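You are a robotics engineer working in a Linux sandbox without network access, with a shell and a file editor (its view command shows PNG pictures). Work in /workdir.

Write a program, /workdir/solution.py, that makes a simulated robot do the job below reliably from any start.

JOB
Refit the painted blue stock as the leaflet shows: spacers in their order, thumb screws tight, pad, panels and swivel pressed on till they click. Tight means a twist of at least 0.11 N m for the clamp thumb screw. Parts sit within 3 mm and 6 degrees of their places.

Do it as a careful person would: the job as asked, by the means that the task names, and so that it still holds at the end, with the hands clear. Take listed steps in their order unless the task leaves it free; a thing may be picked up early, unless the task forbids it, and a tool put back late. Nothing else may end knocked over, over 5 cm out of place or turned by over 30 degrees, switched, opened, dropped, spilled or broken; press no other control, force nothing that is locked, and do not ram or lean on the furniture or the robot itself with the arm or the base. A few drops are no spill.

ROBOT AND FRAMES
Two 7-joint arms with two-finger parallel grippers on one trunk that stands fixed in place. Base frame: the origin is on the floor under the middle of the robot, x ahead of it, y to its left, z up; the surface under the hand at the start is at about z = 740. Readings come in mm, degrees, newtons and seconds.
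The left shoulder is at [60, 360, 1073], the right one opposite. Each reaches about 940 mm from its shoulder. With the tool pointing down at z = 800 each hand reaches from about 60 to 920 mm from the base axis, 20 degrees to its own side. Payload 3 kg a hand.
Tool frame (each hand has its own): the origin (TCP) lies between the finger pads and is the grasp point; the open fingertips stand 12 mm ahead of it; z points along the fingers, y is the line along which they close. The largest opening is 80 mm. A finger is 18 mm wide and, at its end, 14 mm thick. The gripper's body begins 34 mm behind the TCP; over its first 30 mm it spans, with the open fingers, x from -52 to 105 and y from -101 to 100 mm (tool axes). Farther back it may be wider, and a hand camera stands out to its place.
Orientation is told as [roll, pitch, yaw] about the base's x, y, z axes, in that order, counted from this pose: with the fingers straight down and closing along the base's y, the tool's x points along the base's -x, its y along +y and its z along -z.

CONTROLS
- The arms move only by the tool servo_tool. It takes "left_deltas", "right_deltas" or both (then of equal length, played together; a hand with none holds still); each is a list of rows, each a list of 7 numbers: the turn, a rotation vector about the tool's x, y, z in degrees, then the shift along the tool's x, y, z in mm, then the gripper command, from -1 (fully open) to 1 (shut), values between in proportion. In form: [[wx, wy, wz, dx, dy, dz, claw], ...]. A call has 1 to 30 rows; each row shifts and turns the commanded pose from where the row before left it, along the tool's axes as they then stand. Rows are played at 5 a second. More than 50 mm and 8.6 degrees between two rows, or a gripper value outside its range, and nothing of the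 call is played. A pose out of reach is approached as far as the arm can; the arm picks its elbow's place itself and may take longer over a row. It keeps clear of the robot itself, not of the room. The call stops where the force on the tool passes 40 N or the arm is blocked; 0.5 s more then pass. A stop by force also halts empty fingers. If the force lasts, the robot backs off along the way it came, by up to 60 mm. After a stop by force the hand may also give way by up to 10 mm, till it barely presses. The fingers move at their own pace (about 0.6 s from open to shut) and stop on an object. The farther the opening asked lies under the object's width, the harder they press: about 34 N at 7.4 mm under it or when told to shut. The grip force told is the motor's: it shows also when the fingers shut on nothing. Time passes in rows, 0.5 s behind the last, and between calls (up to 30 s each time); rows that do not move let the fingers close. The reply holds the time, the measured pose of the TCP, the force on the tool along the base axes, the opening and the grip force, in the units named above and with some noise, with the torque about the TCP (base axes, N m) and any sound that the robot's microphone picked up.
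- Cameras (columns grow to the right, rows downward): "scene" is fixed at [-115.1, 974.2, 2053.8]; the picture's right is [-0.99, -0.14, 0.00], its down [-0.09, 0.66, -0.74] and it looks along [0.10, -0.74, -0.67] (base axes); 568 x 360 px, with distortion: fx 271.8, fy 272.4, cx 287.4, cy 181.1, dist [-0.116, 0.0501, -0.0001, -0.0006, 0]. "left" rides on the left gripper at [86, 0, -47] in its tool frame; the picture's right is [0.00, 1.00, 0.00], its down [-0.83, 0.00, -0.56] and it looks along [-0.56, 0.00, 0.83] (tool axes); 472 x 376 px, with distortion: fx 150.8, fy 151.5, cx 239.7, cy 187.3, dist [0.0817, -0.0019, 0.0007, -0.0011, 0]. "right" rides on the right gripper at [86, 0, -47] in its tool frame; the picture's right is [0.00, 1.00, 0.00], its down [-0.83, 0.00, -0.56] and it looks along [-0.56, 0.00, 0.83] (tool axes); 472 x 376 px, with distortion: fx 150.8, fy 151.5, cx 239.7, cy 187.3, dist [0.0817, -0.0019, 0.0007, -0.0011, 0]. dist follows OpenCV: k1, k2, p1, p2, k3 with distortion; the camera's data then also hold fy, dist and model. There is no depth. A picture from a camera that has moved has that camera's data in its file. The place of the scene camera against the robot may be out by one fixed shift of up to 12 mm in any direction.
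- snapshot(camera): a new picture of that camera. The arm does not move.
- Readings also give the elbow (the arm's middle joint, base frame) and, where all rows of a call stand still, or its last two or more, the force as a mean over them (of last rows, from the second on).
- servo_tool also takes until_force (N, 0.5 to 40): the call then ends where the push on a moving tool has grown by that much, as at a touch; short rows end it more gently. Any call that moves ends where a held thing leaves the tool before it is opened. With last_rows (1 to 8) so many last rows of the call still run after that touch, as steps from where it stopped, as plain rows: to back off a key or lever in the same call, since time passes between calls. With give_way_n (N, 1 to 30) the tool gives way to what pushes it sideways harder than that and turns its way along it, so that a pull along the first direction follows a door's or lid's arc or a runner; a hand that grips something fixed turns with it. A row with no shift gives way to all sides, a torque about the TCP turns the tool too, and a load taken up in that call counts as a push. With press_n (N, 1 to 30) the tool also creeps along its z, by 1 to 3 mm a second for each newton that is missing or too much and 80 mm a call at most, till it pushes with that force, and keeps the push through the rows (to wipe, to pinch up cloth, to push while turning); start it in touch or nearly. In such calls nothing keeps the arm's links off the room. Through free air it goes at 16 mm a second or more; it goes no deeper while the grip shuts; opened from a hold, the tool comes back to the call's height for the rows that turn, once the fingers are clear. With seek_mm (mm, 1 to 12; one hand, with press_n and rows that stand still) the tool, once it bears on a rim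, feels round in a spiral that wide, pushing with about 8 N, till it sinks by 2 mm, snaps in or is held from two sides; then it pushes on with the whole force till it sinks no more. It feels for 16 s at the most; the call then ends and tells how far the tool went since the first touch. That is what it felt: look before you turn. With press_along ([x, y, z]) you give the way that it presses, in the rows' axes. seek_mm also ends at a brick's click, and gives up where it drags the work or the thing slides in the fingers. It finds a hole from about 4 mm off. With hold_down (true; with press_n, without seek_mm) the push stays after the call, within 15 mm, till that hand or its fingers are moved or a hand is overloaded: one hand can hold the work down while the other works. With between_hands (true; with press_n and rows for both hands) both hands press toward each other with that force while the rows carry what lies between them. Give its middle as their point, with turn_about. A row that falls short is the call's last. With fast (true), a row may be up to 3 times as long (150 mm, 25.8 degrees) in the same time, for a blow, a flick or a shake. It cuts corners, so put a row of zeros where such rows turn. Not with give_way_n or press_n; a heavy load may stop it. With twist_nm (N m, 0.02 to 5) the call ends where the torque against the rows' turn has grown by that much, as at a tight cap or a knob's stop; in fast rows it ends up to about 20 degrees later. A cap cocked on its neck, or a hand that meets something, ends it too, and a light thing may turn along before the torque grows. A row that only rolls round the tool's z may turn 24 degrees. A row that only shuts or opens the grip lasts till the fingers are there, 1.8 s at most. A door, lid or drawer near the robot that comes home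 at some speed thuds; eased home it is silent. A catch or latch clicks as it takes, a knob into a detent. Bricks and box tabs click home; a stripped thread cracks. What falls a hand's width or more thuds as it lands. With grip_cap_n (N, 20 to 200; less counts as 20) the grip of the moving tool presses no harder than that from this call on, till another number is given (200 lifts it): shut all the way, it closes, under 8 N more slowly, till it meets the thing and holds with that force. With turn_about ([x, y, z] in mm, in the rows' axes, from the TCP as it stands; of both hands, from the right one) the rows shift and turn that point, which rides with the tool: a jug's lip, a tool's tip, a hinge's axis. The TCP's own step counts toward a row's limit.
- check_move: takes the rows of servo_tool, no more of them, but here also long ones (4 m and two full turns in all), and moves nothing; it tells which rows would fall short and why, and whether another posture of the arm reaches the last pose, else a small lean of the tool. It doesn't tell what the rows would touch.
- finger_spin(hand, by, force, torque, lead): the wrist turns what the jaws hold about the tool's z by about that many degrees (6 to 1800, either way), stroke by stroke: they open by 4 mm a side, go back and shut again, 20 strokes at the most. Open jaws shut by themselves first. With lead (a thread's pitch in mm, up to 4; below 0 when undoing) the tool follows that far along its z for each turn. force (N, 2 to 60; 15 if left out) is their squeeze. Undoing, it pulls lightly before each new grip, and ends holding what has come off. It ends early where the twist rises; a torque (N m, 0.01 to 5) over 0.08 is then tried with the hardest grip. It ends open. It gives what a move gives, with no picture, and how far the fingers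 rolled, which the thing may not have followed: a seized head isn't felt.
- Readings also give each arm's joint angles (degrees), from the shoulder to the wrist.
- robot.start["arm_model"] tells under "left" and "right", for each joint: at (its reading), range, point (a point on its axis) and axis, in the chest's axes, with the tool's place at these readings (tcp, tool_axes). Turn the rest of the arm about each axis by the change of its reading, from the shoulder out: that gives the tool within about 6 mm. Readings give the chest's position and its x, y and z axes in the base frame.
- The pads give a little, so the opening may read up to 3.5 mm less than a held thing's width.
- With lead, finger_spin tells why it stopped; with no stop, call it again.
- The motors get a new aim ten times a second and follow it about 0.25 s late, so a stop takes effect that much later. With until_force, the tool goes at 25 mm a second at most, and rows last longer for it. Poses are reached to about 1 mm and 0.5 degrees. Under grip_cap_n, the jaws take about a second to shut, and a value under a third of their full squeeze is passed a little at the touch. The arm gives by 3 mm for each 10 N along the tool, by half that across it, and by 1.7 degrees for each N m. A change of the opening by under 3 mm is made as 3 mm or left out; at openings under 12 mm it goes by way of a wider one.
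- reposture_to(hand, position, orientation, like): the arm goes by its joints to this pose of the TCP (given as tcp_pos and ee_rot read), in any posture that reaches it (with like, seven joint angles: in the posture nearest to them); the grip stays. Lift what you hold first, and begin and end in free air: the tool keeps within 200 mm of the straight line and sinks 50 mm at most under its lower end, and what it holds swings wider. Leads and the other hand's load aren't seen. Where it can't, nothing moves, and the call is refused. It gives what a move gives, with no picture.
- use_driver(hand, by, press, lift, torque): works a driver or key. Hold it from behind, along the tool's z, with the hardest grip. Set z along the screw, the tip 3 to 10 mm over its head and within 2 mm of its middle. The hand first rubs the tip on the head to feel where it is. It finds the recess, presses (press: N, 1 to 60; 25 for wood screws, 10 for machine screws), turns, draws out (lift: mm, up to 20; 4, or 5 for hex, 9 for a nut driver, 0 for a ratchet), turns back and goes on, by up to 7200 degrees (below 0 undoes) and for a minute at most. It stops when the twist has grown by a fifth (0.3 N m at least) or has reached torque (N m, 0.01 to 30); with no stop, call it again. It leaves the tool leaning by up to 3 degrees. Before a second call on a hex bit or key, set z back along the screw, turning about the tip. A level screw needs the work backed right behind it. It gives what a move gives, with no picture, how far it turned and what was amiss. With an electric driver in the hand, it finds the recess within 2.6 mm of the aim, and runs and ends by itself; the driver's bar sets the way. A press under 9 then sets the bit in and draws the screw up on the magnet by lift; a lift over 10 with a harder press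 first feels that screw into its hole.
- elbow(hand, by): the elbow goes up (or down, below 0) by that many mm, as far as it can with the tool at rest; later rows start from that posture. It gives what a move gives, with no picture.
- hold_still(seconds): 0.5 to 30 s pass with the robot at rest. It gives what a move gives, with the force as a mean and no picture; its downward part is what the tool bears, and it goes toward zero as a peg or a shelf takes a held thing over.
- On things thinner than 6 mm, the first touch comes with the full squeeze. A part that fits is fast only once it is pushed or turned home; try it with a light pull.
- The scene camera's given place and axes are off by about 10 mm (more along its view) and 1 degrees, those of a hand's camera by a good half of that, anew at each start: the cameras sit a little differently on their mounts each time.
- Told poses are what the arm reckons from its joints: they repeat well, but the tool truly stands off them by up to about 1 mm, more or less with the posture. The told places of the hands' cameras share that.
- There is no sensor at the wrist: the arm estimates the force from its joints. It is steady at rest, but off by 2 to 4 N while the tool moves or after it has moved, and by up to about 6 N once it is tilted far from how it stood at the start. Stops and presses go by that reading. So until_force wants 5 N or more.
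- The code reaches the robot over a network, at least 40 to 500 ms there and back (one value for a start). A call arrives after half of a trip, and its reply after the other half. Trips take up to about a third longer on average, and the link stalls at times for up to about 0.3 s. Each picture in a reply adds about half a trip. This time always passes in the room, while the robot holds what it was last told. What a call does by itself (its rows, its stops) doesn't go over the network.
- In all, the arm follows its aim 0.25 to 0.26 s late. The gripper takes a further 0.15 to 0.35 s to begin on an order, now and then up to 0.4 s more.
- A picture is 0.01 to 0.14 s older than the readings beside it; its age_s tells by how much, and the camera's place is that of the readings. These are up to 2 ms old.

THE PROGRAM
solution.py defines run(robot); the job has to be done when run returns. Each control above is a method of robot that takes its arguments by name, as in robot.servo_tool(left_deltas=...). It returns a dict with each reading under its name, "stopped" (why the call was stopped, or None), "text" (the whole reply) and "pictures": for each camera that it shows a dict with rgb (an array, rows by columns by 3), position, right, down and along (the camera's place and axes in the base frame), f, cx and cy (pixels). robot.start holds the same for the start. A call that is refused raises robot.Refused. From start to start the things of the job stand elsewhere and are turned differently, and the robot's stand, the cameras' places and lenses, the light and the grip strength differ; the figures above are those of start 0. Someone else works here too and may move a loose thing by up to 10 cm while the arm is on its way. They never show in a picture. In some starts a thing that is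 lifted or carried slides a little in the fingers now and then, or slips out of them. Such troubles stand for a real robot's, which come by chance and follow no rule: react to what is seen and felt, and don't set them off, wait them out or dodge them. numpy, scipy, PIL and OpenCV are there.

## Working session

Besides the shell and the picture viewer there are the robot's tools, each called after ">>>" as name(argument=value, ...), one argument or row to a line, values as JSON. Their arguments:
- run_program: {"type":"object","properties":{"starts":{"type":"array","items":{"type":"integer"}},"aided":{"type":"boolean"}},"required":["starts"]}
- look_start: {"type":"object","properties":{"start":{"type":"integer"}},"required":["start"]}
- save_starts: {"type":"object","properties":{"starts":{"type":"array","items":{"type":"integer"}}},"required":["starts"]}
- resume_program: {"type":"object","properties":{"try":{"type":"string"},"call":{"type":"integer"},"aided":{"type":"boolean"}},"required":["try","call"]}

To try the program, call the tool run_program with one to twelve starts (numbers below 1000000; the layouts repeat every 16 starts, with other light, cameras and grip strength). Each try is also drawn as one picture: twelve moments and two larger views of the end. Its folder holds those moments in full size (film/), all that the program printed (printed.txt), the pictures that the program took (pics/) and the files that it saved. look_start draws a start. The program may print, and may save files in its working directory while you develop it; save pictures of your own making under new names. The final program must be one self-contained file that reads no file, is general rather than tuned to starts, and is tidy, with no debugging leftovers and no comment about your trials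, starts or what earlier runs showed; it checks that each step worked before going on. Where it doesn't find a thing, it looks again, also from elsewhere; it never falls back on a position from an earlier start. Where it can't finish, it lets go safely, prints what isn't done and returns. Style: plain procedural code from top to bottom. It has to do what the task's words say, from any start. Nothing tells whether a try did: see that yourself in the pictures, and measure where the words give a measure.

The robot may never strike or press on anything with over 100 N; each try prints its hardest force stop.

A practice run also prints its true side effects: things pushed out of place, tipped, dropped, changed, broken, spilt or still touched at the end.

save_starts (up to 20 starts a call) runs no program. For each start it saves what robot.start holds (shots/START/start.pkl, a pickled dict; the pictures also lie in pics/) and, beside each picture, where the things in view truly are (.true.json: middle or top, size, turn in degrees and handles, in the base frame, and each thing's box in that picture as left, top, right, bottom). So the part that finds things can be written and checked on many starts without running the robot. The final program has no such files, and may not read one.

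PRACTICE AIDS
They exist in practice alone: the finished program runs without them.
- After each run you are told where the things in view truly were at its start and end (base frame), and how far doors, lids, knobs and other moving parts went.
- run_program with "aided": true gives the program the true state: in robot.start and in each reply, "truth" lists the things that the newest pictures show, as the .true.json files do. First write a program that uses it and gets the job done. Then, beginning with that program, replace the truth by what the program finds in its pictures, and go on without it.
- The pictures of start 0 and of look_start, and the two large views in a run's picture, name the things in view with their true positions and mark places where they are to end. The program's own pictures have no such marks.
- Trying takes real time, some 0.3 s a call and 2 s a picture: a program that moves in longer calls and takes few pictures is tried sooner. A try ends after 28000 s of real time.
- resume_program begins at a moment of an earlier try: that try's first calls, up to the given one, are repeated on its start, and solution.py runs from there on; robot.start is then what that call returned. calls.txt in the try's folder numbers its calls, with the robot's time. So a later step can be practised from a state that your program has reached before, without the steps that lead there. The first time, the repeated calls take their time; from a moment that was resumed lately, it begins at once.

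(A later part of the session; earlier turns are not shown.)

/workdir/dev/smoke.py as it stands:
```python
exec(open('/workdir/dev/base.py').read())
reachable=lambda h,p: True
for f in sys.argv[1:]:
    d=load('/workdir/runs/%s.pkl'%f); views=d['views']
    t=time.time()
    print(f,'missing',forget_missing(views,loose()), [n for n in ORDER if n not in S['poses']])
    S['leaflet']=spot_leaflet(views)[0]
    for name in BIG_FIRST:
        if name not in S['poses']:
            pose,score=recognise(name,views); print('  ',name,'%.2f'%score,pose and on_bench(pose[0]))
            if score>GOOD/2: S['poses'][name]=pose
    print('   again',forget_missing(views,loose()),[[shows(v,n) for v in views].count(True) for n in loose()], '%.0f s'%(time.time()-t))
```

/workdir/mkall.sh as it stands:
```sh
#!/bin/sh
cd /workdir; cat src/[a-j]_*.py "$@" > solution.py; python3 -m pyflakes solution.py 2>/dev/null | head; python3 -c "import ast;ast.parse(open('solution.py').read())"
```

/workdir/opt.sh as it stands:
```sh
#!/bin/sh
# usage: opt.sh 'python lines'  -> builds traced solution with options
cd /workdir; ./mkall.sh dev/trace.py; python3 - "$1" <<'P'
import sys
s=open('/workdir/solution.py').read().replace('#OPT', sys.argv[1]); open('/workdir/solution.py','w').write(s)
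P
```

```bash
cd /workdir && cat src/i_seat.py src/e_scene.py
```

```text
# ---------------------------------------------------------------- seating parts

RISE = 13.6
FINGER_EDGE = vec(-9, 0, 12.5)
SPOTS = box(np.arange(-6, 6.1, 0.25), np.arange(-6, 6.1, 0.25), (0,))[:, :2]
LATTICE = sorted((1.5 * vec(a + b / 2, b * 0.866) for a in range(-2, 3) for b in range(-2, 3)), key=np.linalg.norm)[:13]


def on_the_stock(x, y, z):
    return chain(S["stock"], (vec(x, y, z), np.eye(3)))


def likeliest_spot(tried):
    """Where the holes most likely are, from the offsets and depths tried: on their bevelled rims a part sinks a little."""
    odds = np.exp(-(SPOTS ** 2).sum(1) / 8)
    for a, b, depth in tried:
        apart = np.linalg.norm(SPOTS - (a, b), axis=1)
        sunk = max(0, depth - np.percentile([entry[2] for entry in tried[-10:]], 25))
        on_rim, on_flat = (np.exp(-3 * (sunk - expected) ** 2) for expected in (np.maximum(1.9 - 1.2 * apart, 0), 0))
        odds *= np.clip((apart - 0.3) / 0.7, 0.05, 1) * (on_rim + 0.4 * on_flat + 0.02)
    return SPOTS[odds.argmax()]


def hop(hand, mouth, way, depth, limit):
    """Tries the held part at offsets round the tool pose at its holes' mouths, until it slips in."""
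    first = S["stock"][1] @ (Y if abs(way @ S["stock"][1][:, 0]) > 0.7 else X)
    axes, tried = np.array([first, np.cross(way, first), way]), []
    for _ in range(40):
        start = mouth[0] + vec(*likeliest_spot(tried), -3.5) @ axes
        if settle(hand, start, mouth[1], guard=9, step=5) or np.linalg.norm(tool(hand)[0] - start) > 2.5:
            check_grip(hand)
            break
        feel(hand, (3.5 + depth) * way, limit)
        check_grip(hand)
        tried.append(axes @ (tool(hand)[0] - mouth[0]))
        if tried[-1][2] > 3.2:
            return
        move(hand, start, step=3)
    S["failures"].append(mouth)
    raise Trouble("the %s did not find its holes" % S["held"][hand][0])


def level(hand, pose):
    """Stands the held part on the board under this pose, which sets it level and shows its height in the fingers."""
    stand = pose[0] - RISE * Z, pose[1]
    touch_down(hand, stand)
    press(hand, -Z, 12)
    now = chain(tool(hand), S["held"][hand][1])
    levelled = turn(heading(now[1][:, 0]) * Z)
    p = tool(hand)[0] + levelled @ now[1].T @ (now[0] - tool(hand)[0])
    S["held"][hand][1] = chain(inverse(tool(hand)), (vec(p[0], p[1], stand[0][2]), levelled))
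    S["held"][hand][3] = stand
    move(hand, tool(hand)[0], step=2)


def slide_in(hand, mouth, way, depth, back):
    """Slides the held part level onto its rods or into its holes, as far as the fingers allow, and lets go."""
    level(hand, (mouth[0] - 6 * way, mouth[1]))
    hop(hand, holding_pose(hand, mouth), way, 8, 5.5)
    feel(hand, depth * way, 7, 2.5)
    shift(hand, -back * way)
    let_go(hand, 5.2, min(0, back - 2.7) * way)


def bring_pad(hand, name):
    """The rods stand out less than a finger is thick, so both hands carry the pad onto them by its ends."""
    for _ in range(5):
        mouth = on_the_stock(ROD_MIDDLE, ROD_TIPS - 13, 0)
        x, y, _ = at(inverse(mouth), S["poses"][name][0])
        if abs(x) < 6 and y > -14 and np.linalg.norm(angle_of(mouth[1].T @ S["poses"][name][1])) < 12:
            pinch_on(name, mouth)
            take_over(hand)
        else:
            fetch(hand, name)
            level(hand, (mouth[0] - 8 * mouth[1][:, 1], mouth[1]))
            let_go(hand, 8.0)
        locate(hand, name)
        if on_stock(name, S["poses"][name]):
            return
    raise Trouble("the pad did not find the rods")


def pinch(pad):
    """Presses the shut fingers of both hands against the ends of the pad."""
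    square = S["stock"][1]
    across = square[:, 0]
    turns = square @ upright(0, 0, -12), square @ turn(25 * X) @ upright(0, 0, 4)
    ends = at(pad, [(-67.5, -2, -0.5), (67.5, -2, 2.5)]) - [turns[0] @ FINGER_EDGE, turns[1] @ vec(9, 0, 7)]
    take_over("right")
    lower("right", ends[1] + 4 * across, turns[1], 0)
    lower("left", ends[0] - 4 * across, turns[0], 0)
    for _ in range(5):
        misses = ends - both_places()
        shift_both(*(np.outer((2.9, -2.9), across) + 1.2 * (misses - np.outer(misses @ across, across))), 1.0)


def creep_both(way, limit, count, together):
    """Steps on with both hands until they feel a touch: either of them, or each for itself."""
    resting = both_forces() @ way
    for _ in range(count):
        free = both_forces() @ way > resting - limit
        if not (free.all() if together else free.any()):
            break
        shift_both(*np.outer(free, 1.5 * way), 1.0)


def pinch_on(name, mouth):
    across, way, _ = mouth[1].T
    stand = mouth[0] - 8 * way - RISE * Z
    pinch(S["poses"][name])
    ends = at(S["poses"][name], [-67.5 * X, 67.5 * X])
    settle_both(both_places() + np.outer((stand - ends) @ way, way), across)
    creep_both(-Z, 2.5, 14, False)
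    grips = both_places() - stand
    grips -= across * ((grips @ across).mean() + 0.4)
    for a, b in LATTICE:
        settle_both(grips + mouth[0] - 3 * way + a * across + b * Z, across)
        creep_both(way, 4.0, 10, True)
        depths = (both_places() - grips - mouth[0]) @ way
        if depths.min() > 6:
            break
        grips += way * np.clip(depths.min() - 1, 0, 1.5)
        shift_both(-6 * way, -6 * way)
    else:
        settle_both(grips + stand + RISE * Z, across)
        settle_both(grips + stand, across)
    S["poses"][name] = (both_places() - grips).mean(0), mouth[1]
    shift_both(-16 * across - 2 * way, 16 * across - 2 * way, 2.0)
    for hand in HANDS:
        take_pose_as_aim(hand)
        shift(hand, 70 * Z - 10 * SIDE[hand] * across, step=15)


def drop_in(hand, name):
    """Puts the held screw, panel or swivel into its holes in the top of the stock."""
    maps, depth = margin_maps(name), 14.0 if PARTS[name]["kind"] == "screw" else 8.0
    for _ in range(2):
        grip_pose, points = inverse(S["held"][hand][1]), hand_points(opening(hand), opening(hand) + 12)
        ways = [pose for _, pose in deliveries(maps, hand, name, grip_pose, points) if reachable(hand, [pose])][:1]
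        if not ways:
            raise Trouble("the %s sits too askew in the fingers" % name)
        goal = chain(ways[0], S["held"][hand][1])
        travel(hand, *ways[0])
        shift(hand, 0.0, rest=1)
        look_in_hand(hand)
        if np.linalg.norm(angle_of(holding_pose(hand, goal)[1] @ ways[0][1].T)) < 4:
            break
    p, R = holding_pose(hand, goal)
    hop(hand, (p + depth * Z, R), -Z, 10, 7.0)
    if name == "swivel" and opening(hand) < 20:
        click_home(hand, -Z, (12, 18, 24, 30))
        move(hand, (tool(hand)[0] + S["command"][hand][0]) / 2, step=2)
    let_go(hand)


def click_home(hand, way, forces):
    """Presses ever harder until the part clicks; the last push goes on to where the arm stops by itself."""
    for newtons in forces:
        if not S["latched"]:
            press(hand, way, newtons)
    if not S["latched"]:
        move(hand, S["command"][hand][0] + 4 * way, step=0.5, rest=3)


def easy_turn(hand, p):
    """An upright tool rotation at this place that leaves the wrist in the middle of its range."""
    return upright(heading(from_shoulder(hand, (p, DOWN))) + SIDE[hand] * np.mean(WRIST_RANGE))


def reach_behind(hand, point, way):
    """Sets the edge of the fingers a little behind a point that is to be pushed along way."""
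    R = turn(10 * np.cross(way, Z)) @ upright(heading(way))
    lower(hand, point - 8 * way - R @ FINGER_EDGE, R, 0)


def back_out(hand, way):
    move(hand, tool(hand)[0] - 10 * way, step=4)
    shift(hand, 50 * Z, step=15)


def push_plate(hand, name):
    way = S["stock"][1][:, 1]
    gap = (seat(name)[0] - S["poses"][name][0]) @ way
    reach_behind(hand, seat(name)[0] - (gap + PARTS[name]["thickness"] / 2 + 3) * way, way)
    feel(hand, (gap + 20) * way, 8, 2.5)
    if name in SPACERS:
        return back_out(hand, way)
    lower("left", at(S["stock"], vec(-6, 17.5, 38.5)), upright(), 0)
    feel("left", -12 * Z)
    press("left", -Z, 25, hold_down=True)
    click_home(hand, way, (16, 24, 30))
    back_out(hand, way)
    take_pose_as_aim("left")
    shift("left", 50 * Z, step=15)
    park("left")


def push_cheek_rest(hand, name):
    """Pushes with sloping fingers under its back, which lift it over the stock's supports, and notes where it ends."""
    way, heel = S["stock"][1][:, 0], at(seat(name), vec(-12.3, 0, -11.5))
    short = (seat(name)[0] - S["poses"][name][0]) @ way
    R = turn(30 * np.cross(way, Z)) @ upright(heading(-way))
    lower(hand, heel - (short + 12) * way - R @ vec(9, 0, 3), R, 60)
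    for rise in (0, 3, -3, 4):
        shift(hand, rise * Z + min(rise, 0) * way, step=1.0)
        feel(hand, (short + 20) * way, 7, 2.5)
        short = ((heel - tool(hand)[0]) @ R[:, 0] - 9) / (way @ R[:, 0])
        if short < 3:
            break
    S["poses"][name] = seat(name)[0] - short * way, S["stock"][1]
    move(hand, tool(hand)[0] - 6 * way, step=3)
    back_out(hand, way)


def square_up(hand, name):
    """Shuts the fingers on the flat of the swivel's loop, which turns it square to the stock while it is not latched."""
    lower(hand, at(seat(name), 29 * Z), S["stock"][1] @ upright(-90 * SIDE[hand]), 30)
    grip(hand, 0)
    grip(hand, 30)


def press_on_top(hand, name):
    if name == "swivel":
        square_up(hand, name)
    top = at(seat(name), vec(0, 0, PARTS[name]["points"][:, 2].max() + 12.5))
    lower(hand, top + 11 * Z, easy_turn(hand, top), 0)
    feel(hand, -16 * Z, 6)
    click_home(hand, -Z, (14, 22, 26, 30))
    move(hand, top + 20 * Z, step=5)


def tighten(hand, name):
    """Spins a thumb screw down. Returns whether it came tight."""
    p = seat(name)[0] + 8.5 * Z
    R = easy_turn(hand, p)
    lower(hand, p, R, 42)
    for _ in range(7):
        stopped = call("finger_spin", hand=hand, by=720, lead=1.0, force=15, torque=0.2)["stopped"]
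        take_pose_as_aim(hand)
        if stopped:
            break
        settle(hand, p, R)
    shift(hand, 30 * Z, step=10)
    return "torque" in (stopped or "")


# ---------------------------------------------------------------- finding things in pictures

CORNER, EXTENT = vec(-330, -660), vec(780, 1280)
TABLE_FRONT, TABLE_END = -240.0, -578.0
GOOD = 0.2
PLAY = {"screw": vec(6, 6, 5, 15, 15, 15), "panel": vec(6, 6, 5, 15, 15, 15), "cheek": vec(6, 6, 3, 1.5, 4, 8),
        "swivel": vec(6, 6, 3, 1.5, 4, 8), "plate": vec(6, 6, 3, 0.3, 4, 8),
        "on the rods": vec(0.2, 6, 0.2, 0.1, 0.1, 0.3), "flat": vec(6, 6, 1, 0.2, 0.2, 8), "rolling": vec(6, 6, 4, 10, 10, 15)}


def bench(p, R=np.eye(3)):
    """Pose in the base frame of a pose in the bench frame."""
    return chain(S["bench"], (np.asarray(p, float), R))


def on_bench(points):
    return at(inverse(S["bench"]), points)


def seat(name):
    return chain(S["stock"], (vec(*PARTS[name]["seat"]), np.eye(3)))


def grid(height, cell):
    """Points of a level grid over the bench; its rows run along y."""
    rows, columns = np.indices((EXTENT[::-1] / cell).astype(int))
    return np.dstack([CORNER[0] + cell * columns, CORNER[1] + cell * rows, np.full(rows.shape, height)])


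def from_the_edge(p):
    """How far a point lies inside the board's edges."""
    place = on_bench(p)
    return min(*(place - WORK_BOARD.min(0))[:2], *(WORK_BOARD.max(0) - place)[:2])


def floor_under(p):
    return BOARD if from_the_edge(p) > 0 else TABLE


def likeness(view, colour):
    """How much each pixel looks like this colour, from 0 to 1."""
    if colour not in view["maps"]:
        red, green, blue = np.moveaxis(view["rgb"] / S["white"][view["camera"]], -1, 0)
        warmth = (red - blue) / (red + blue + 0.1)
        ramps = {"blue": [(-warmth - 0.15) / 0.15],
                 "dark": [(0.9 - red) / 0.2, (0.01 - warmth) / 0.06, (warmth + 0.4) / 0.1],
                 "grey": [(0.0 - warmth) / 0.06, (warmth + 0.4) / 0.1, (1.3 - red) / 0.2],
                 "white": [(blue - 0.9) / 0.2, (0.01 - warmth) / 0.04, (warmth + 0.3) / 0.1],
                 "paper": [(0.11 - warmth) / 0.08],
                 "orange": [((red - green) / (red + green + 0.1) - 0.17) / 0.08]}[colour]
        view["maps"][colour] = np.prod(np.clip(ramps, 0, 1), axis=0).astype(np.float32)
    return view["maps"][colour]


def laid_out(view, colour, plane, mask):
    """A colour's likeness on the points of a plane, and where the picture shows them."""
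    uv = project(view, plane)
    seen = sample(mask, uv, 1) == 0
    return sample(likeness(view, colour), uv) * seen, seen


def match(image, pieces, turns, cell):
    """For each cell, the best agreement of the image with the pieces' footprint, and the index of its turn."""
    size = int((np.linalg.norm(np.vstack(pieces), axis=1).max() + 16) / cell)
    scores = []
    for R in turns:
        inside = np.zeros((2 * size + 1, 2 * size + 1), np.uint8)
        for piece in pieces:
            hull = cv2.convexHull(((piece @ R.T)[:, :2] / cell + size).astype(np.float32))
            cv2.fillConvexPoly(inside, np.round(hull * 8).astype(np.int32), 1, shift=3)
        distance = cv2.distanceTransform(1 - inside, cv2.DIST_L2, 3) * cell
        ring = (distance > 6) & (distance < 15)
        kernel = (inside / inside.sum() - 0.8 * ring / ring.sum()).astype(np.float32)
        scores.append(cv2.filter2D(image.astype(np.float32), -1, kernel, borderType=cv2.BORDER_CONSTANT))
    return np.max(scores, 0), np.argmax(scores, 0)


def spot_stock(views):
    """Rough pose of the stock from pictures of the whole table, and how well it matched."""
    plane = grid(TOP - 8, 4.0) + 560 * X
    turns = [turn(yaw * Z) for yaw in range(-30, 31, 5)]
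    best = (None, 0.0)
    for view in views:
        score, which = match(laid_out(view, "blue", plane, covered(view))[0], STOCK["pieces"][:-2], turns, 4.0)
        cell = np.unravel_index(score.argmax(), score.shape)
        if score[cell] > best[1]:
            best = (vec(*plane[cell][:2], AXIS), turns[which[cell]]), score[cell]
    return best


def board_colour(views):
    strip = at(S["bench"], box(np.arange(-195, -85, 5), np.arange(-490, 350, 5), (BOARD,)))
    colours = []
    for view in views:
        uv = project(view, strip)
        colours.append(sample(view["rgb"], uv)[0][sample(covered(view), uv, 1)[0] == 0])
    return np.median(np.vstack(colours), axis=0)


def spot_leaflet(views):
    """Pose of the middle of the leaning leaflet's foot, and how well it matched."""
    plane = grid(TABLE, 4.0)
    paper, seen = np.sum([laid_out(view, "paper", at(S["bench"], plane), covered(view, standing()))
                          for view in views], axis=0)
    turns = [turn(yaw * Z) for yaw in np.arange(-27, 27.1, 1.5)]
    score, which = match(paper / np.maximum(seen, 1) * (plane[..., 0] > 116), [box((-4, 20), (-210, 210), (0,))], turns, 4.0)
    score *= (plane[..., 0] < 280) & (abs(plane[..., 1] + 50) < 220)
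    cell = np.unravel_index(score.argmax(), score.shape)
    return bench(vec(plane[cell][0] - 12, plane[cell][1], 0), turns[which[cell]]), score[cell]


def on_stock(name, pose):
    """Whether a part in this pose is on its way into its seat, or in it."""
    x, y, z = at(inverse(seat(name)), pose[0])
    return {"plate": abs(x) < 6 and -36 < y < 4 and abs(z) < 4, "cheek": -42 < x < 4 and abs(y) < 5 and abs(z) < 8,
            }.get(PARTS[name]["kind"], math.hypot(x, y) < 4 and -4 < z < 9 and pose[1][2, 2] > 0.9)


def has_fallen(name, pose):
    """Whether a part in this pose lies on its face or its back, where no grip suits its seat."""
    return name in FALLEN and pose[1][2, 2] < (-0.6 if name in SCREWS else 0.6)


def looks(name, pose):
    return FALLEN[name] if has_fallen(name, pose) else PARTS[name]


def standing(*left_out):
    """The stock, its pegs and all parts that lie somewhere, as (shape, pose) pairs."""
    parts = [(PARTS[name], pose) for name, pose in S["poses"].items() if name not in left_out]
    return [(STOCK, S["stock"]), (dict(pieces=PEGS), S["bench"]), *parts]


def masks_for(name, pose, views):
    """What hides a part or could be taken for it. The stock does neither to a part that sits on its top."""
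    things = standing(name)[int(pose[0][2] > TOP - 4):]
    return [covered(view, things) for view in views]


def usual_tilts(name):
    kind = PARTS[name]["kind"]
    if kind == "screw":
        return [turn(yaw * Z) @ turn(80 * Y) for yaw in range(0, 360, 40)]
    tilts = {"cheek": [(0, 0, 0), (0, 0, 180)],
             "panel": [(0, 0, 0), (20, 0, 0), (-20, 0, 0), (0, 20, 0), (0, -20, 0)]}.get(kind, [(0, 0, 0)])
    return [turn(vec(*tilt)) for tilt in tilts]


def open_ground(name, plane, on_top):
    """The points of a grid at which to look for a part: over the stock, or else on the free bench."""
    x, y = plane[..., 0], plane[..., 1]
    if on_top:
        return (abs(x) < 80) & (abs(y + 25) < 200)
    leaflet = at(inverse(S["leaflet"]), at(S["bench"], plane))
    bare = (x > TABLE_FRONT) & (y > TABLE_END) & (y < 480) & ((y < 415) | (x < 50)) & (x < 260)
    bare &= (leaflet[..., 0] < 0) | (abs(leaflet[..., 1]) > 215)
    return bare & (x < WORK_BOARD[:, 0].max()) if PARTS[name]["colour"] in ("white", "grey") else bare


def candidates(name, views, fallen, on_top):
    """Likely places of a part, from matching its footprint with each picture laid onto the bench: for each, the poses to try."""
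    shape = FALLEN[name] if fallen else PARTS[name]
    tilts = shape["tilts"] if fallen else usual_tilts(name)
    rise = shape["height"] if fallen else 19 if shape["kind"] in ("cheek", "plate") else 12
    footprint = shape["pieces"][0] @ tilts[0].T if fallen else shape["pieces"][0]
    turns = [turn(yaw * Z) for yaw in ((0,) if name in SCREWS else range(-84, 90, 12))]
    plane, found = grid(TOP + 10 if on_top else BOARD + min(rise + 4, 13), 3.0), []
    ground = open_ground(name, plane, on_top)
    for view in views:
        camera = on_bench(eye(view)[0])
        steep = np.linalg.norm(plane - camera, axis=2) < 1.5 * (camera[2] - plane[..., 2]) + 30
        image = laid_out(view, shape["colour"], at(S["bench"], plane), covered(view, standing(name)[on_top:]))[0] * ground
        score, which = match(image, [footprint], turns, 3.0)
        for cell in map(tuple, np.argwhere((score > 0.3) & (score == cv2.dilate(score, np.ones((11, 11), np.uint8))) & steep)):
            ray = plane[cell] - camera
            height = (TOP if on_top else floor_under(at(S["bench"], plane[cell]))) + rise
            found.append((score[cell], bench(camera + ray * (height - camera[2]) / ray[2], turns[which[cell]])))
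    poses = []
    for _, pose in sorted(found, key=lambda entry: -entry[0]):
        if all(np.linalg.norm(pose[0] - known[0]) > 18 for known in poses):
            poses.append(pose)
    return [[(p, R @ tilt) for tilt in tilts] for p, R in poses[:4]]


def agreement(shape, pose, views, masks):
    """Share of the silhouette that has the part's colour, less what spills over round it; None if it is hidden."""
    inside, around = [], []
    for view, hidden in zip(views, masks):
        body, whole, unlit = (paint(view, np.zeros_like(hidden), pieces, pose) for pieces in
                              ([shape.get("lit", shape["pieces"][0])], shape["pieces"], shape.get("unlit", [])))
        ring = cv2.dilate(whole, np.ones((9, 9), np.uint8)) > cv2.dilate(whole, np.ones((5, 5), np.uint8))
        inside.append(likeness(view, shape["colour"])[(hidden == 0) & (body > unlit)])
        around.append(likeness(view, shape["colour"])[(hidden == 0) & (ring | (unlit > 0))])
    inside, around = np.concatenate(inside), np.concatenate(around)
    return inside.mean() - 0.7 * around.mean() if min(len(inside), len(around)) > 30 else None


def supported(name, pose, heights):
    """Whether a part could rest in this pose: neither sunk into the bench nor hanging in the air."""
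    points = at(pose, PARTS[name]["points"])
    sunk = max(floor_under(p) - p[2] for p in points[np.argsort(points[:, 2])[:8]])
    askew = PARTS[name]["kind"] == "panel" and -0.97 < pose[1][2, 2] < 0
    allowed = 4 if has_fallen(name, pose) else 6
    return on_stock(name, pose) or (sunk < allowed and not askew and clearance(heights, pose, PARTS[name]["hull"]) < 5)


def best_fit(name, guesses, views):
    """Fits a part from each guess. Returns the best pose and its score."""
    def remoteness(view):
        return np.linalg.norm(eye(view)[0] - place) + 1000.0 * sample(covered(view), project(view, [place]), 1)[0, 0]

    def scored(guess, reaches):
        pose, support = fit(shape, guess, near, masks, play, reaches)
        odds = (1 if supported(name, pose, heights) else 0.5) * (0.75 if pose[1][2, 2] < -0.9 else 1)
        return pose, odds * support * (agreement(shape, pose, near, masks) or 0)

    shape, place, heights = looks(name, guesses[0]), guesses[0][0], widened(height_map(name), 4)
    near = sorted(views, key=remoteness)[:3]
    near = near[:2] + [view for view in near[2:] if remoteness(view) < 300]
    masks = masks_for(name, guesses[0], near)
    on_rods = name in SPACERS and on_stock(name, guesses[0])
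    play = PLAY["on the rods" if on_rods else shape.get("play", shape["kind"])]
    if "core" in shape:
        core = dict(shape, pieces=shape["core"])
        guesses = [fit(core, guess, near, masks, play, (14, 10, 6))[0] for guess in guesses]
    rough = sorted((scored(guess, (7, 5, 4, 2.5)) for guess in guesses), key=lambda result: -result[1])
    return max((scored(pose, (3, 2, 1.5)) for pose, _ in rough[:3]), key=lambda result: result[1])


def hole_darkness(pose, views):
    """How dark the spots are at which the pad has its holes in this pose; a middling value where they are hidden."""
    found = []
    for view, x in itertools.product(views, (-37.5, 37.5)):
        spots = at(pose, [(x + aside, 12.6, 0) for aside in (0, -1.5, 1.5, -9, 9)])
        uv, hidden = project(view, spots), masks_for("recoil pad", pose, [view])[0]
        if unit(eye(view)[0] - spots[0]) @ pose[1][:, 1] > 0.2 and not sample(hidden, uv, 1).any():
            brightness = sample(view["rgb"], uv)[0].mean(1)
            found.append(1 - brightness[:3].min() / brightness[3:].min())
    return max(found, default=0.2)


def recognise(name, views):
    """The best pose for a part in these pictures, and its score. After a mishap it may lie any way, even on the stock."""
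    upset = name in S["upset"] and name in FALLEN
    ways = (False, True) if upset else (False,)
    levels = ways if PARTS[name]["kind"] in ("screw", "panel", "swivel") else (False,)
    results = [best_fit(name, guesses, views)
               for fallen, on_top in itertools.product(ways, levels) for guesses in candidates(name, views, fallen, on_top)]
    return max(results, key=lambda result: result[1], default=(None, 0.0))
```

```bash
cd /workdir && ./opt.sh "RESUME=['076_start53/state1241']; MAXTRY=10" && ls runs/076_start53/state*
```

```text
runs/076_start53/state0115.pkl
runs/076_start53/state0138.pkl
runs/076_start53/state0190.pkl
runs/076_start53/state0334.pkl
runs/076_start53/state0405.pkl
runs/076_start53/state0536.pkl
runs/076_start53/state0572.pkl
runs/076_start53/state0661.pkl
runs/076_start53/state0728.pkl
runs/076_start53/state0763.pkl
runs/076_start53/state0929.pkl
runs/076_start53/state1013.pkl
runs/076_start53/state1102.pkl
runs/076_start53/state1175.pkl
runs/076_start53/state1213.pkl
runs/076_start53/state1241.pkl
runs/076_start53/state1279.pkl
runs/076_start53/state1316.pkl
runs/076_start53/state1353.pkl
runs/076_start53/state1392.pkl
runs/076_start53/state1429.pkl
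runs/076_start53/state1465.pkl
runs/076_start53/state1503.pkl
```

>>> resume_program(
  try="076_start53",
  call=1241,
  aided=true,
)

```text
start 53: the program ran to its end; ended at 2118 s after 356 calls; force stops 0; side effects: none; picture: runs/077_start53/film.png
truly, at the start (base frame, mm): white butt spacer middle [685.0, -264.0, 771.0], turned 0.0 degrees; grey butt spacer middle [685.0, -159.0, 771.0], turned 0.0 degrees; orange butt spacer middle [685.0, -212.0, 771.0], turned 0.0 degrees; blue cheek rest middle [523.0, -3.0, 771.0], turned 88.0 degrees; black recoil pad middle [685.0, -318.0, 771.0], turned 0.0 degrees; clamp thumb screw middle [492.0, 499.0, 766.0], turned -131.0 degrees; clamp thumb screw middle [573.0, 384.0, 762.0], turned -104.0 degrees; carbon side panel middle [697.0, 355.0, 760.0], turned 167.0 degrees; rubber grip panel middle [795.0, 322.0, 750.0], turned -1.0 degrees; push button swivel middle [519.0, 345.0, 784.0], turned 0.0 degrees; blue butt stock middle [676.0, 143.0, 785.0], turned -90.0 degrees; beige work board middle [630.0, 70.0, 764.0], turned -90.0 degrees
truly, at the end (base frame, mm): white butt spacer middle [676.0, -28.0, 784.0], turned -1.0 degrees; grey butt spacer middle [676.0, -36.0, 784.0], turned -1.0 degrees; orange butt spacer middle [676.0, -44.0, 784.0], turned -1.0 degrees; blue cheek rest middle [638.0, 70.0, 785.0], turned -91.0 degrees; black recoil pad middle [676.0, -62.0, 785.0], turned -1.0 degrees; clamp thumb screw middle [651.0, 108.0, 808.0], turned 155.0 degrees; clamp thumb screw middle [650.0, 30.0, 808.0], turned 13.0 degrees; carbon side panel middle [701.0, 96.0, 805.0], turned -91.0 degrees; rubber grip panel middle [703.0, 242.0, 806.0], turned -91.0 degrees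; push button swivel middle [708.0, -1.0, 815.0], turned -93.0 degrees; blue butt stock middle [678.0, 143.0, 785.0], turned -91.0 degrees; beige work board middle [630.0, 71.0, 764.0], turned -90.0 degrees; stock leaflet middle [926.0, 48.0, 873.0], turned -97.0 degrees
trying again: the carbon panel has slipped
done
```

```bash
cd /workdir && ./opt.sh "MAXTRY=10" && python3 dev/smoke.py 057_start35/survey021 2>&1 | tail -5
```

```text
   carbon panel 0.37 [127.11  57.46 747.62]
   rubber panel 0.68 [-63.48 324.26 760.63]
   first thumb screw 0.52 [-161.87   11.23  766.73]
   second thumb screw 0.33 [128.41 142.93 754.01]
   again False [1, 1, 1, 0, 1, 2, 1, 2, 2, 2] 8 s
```

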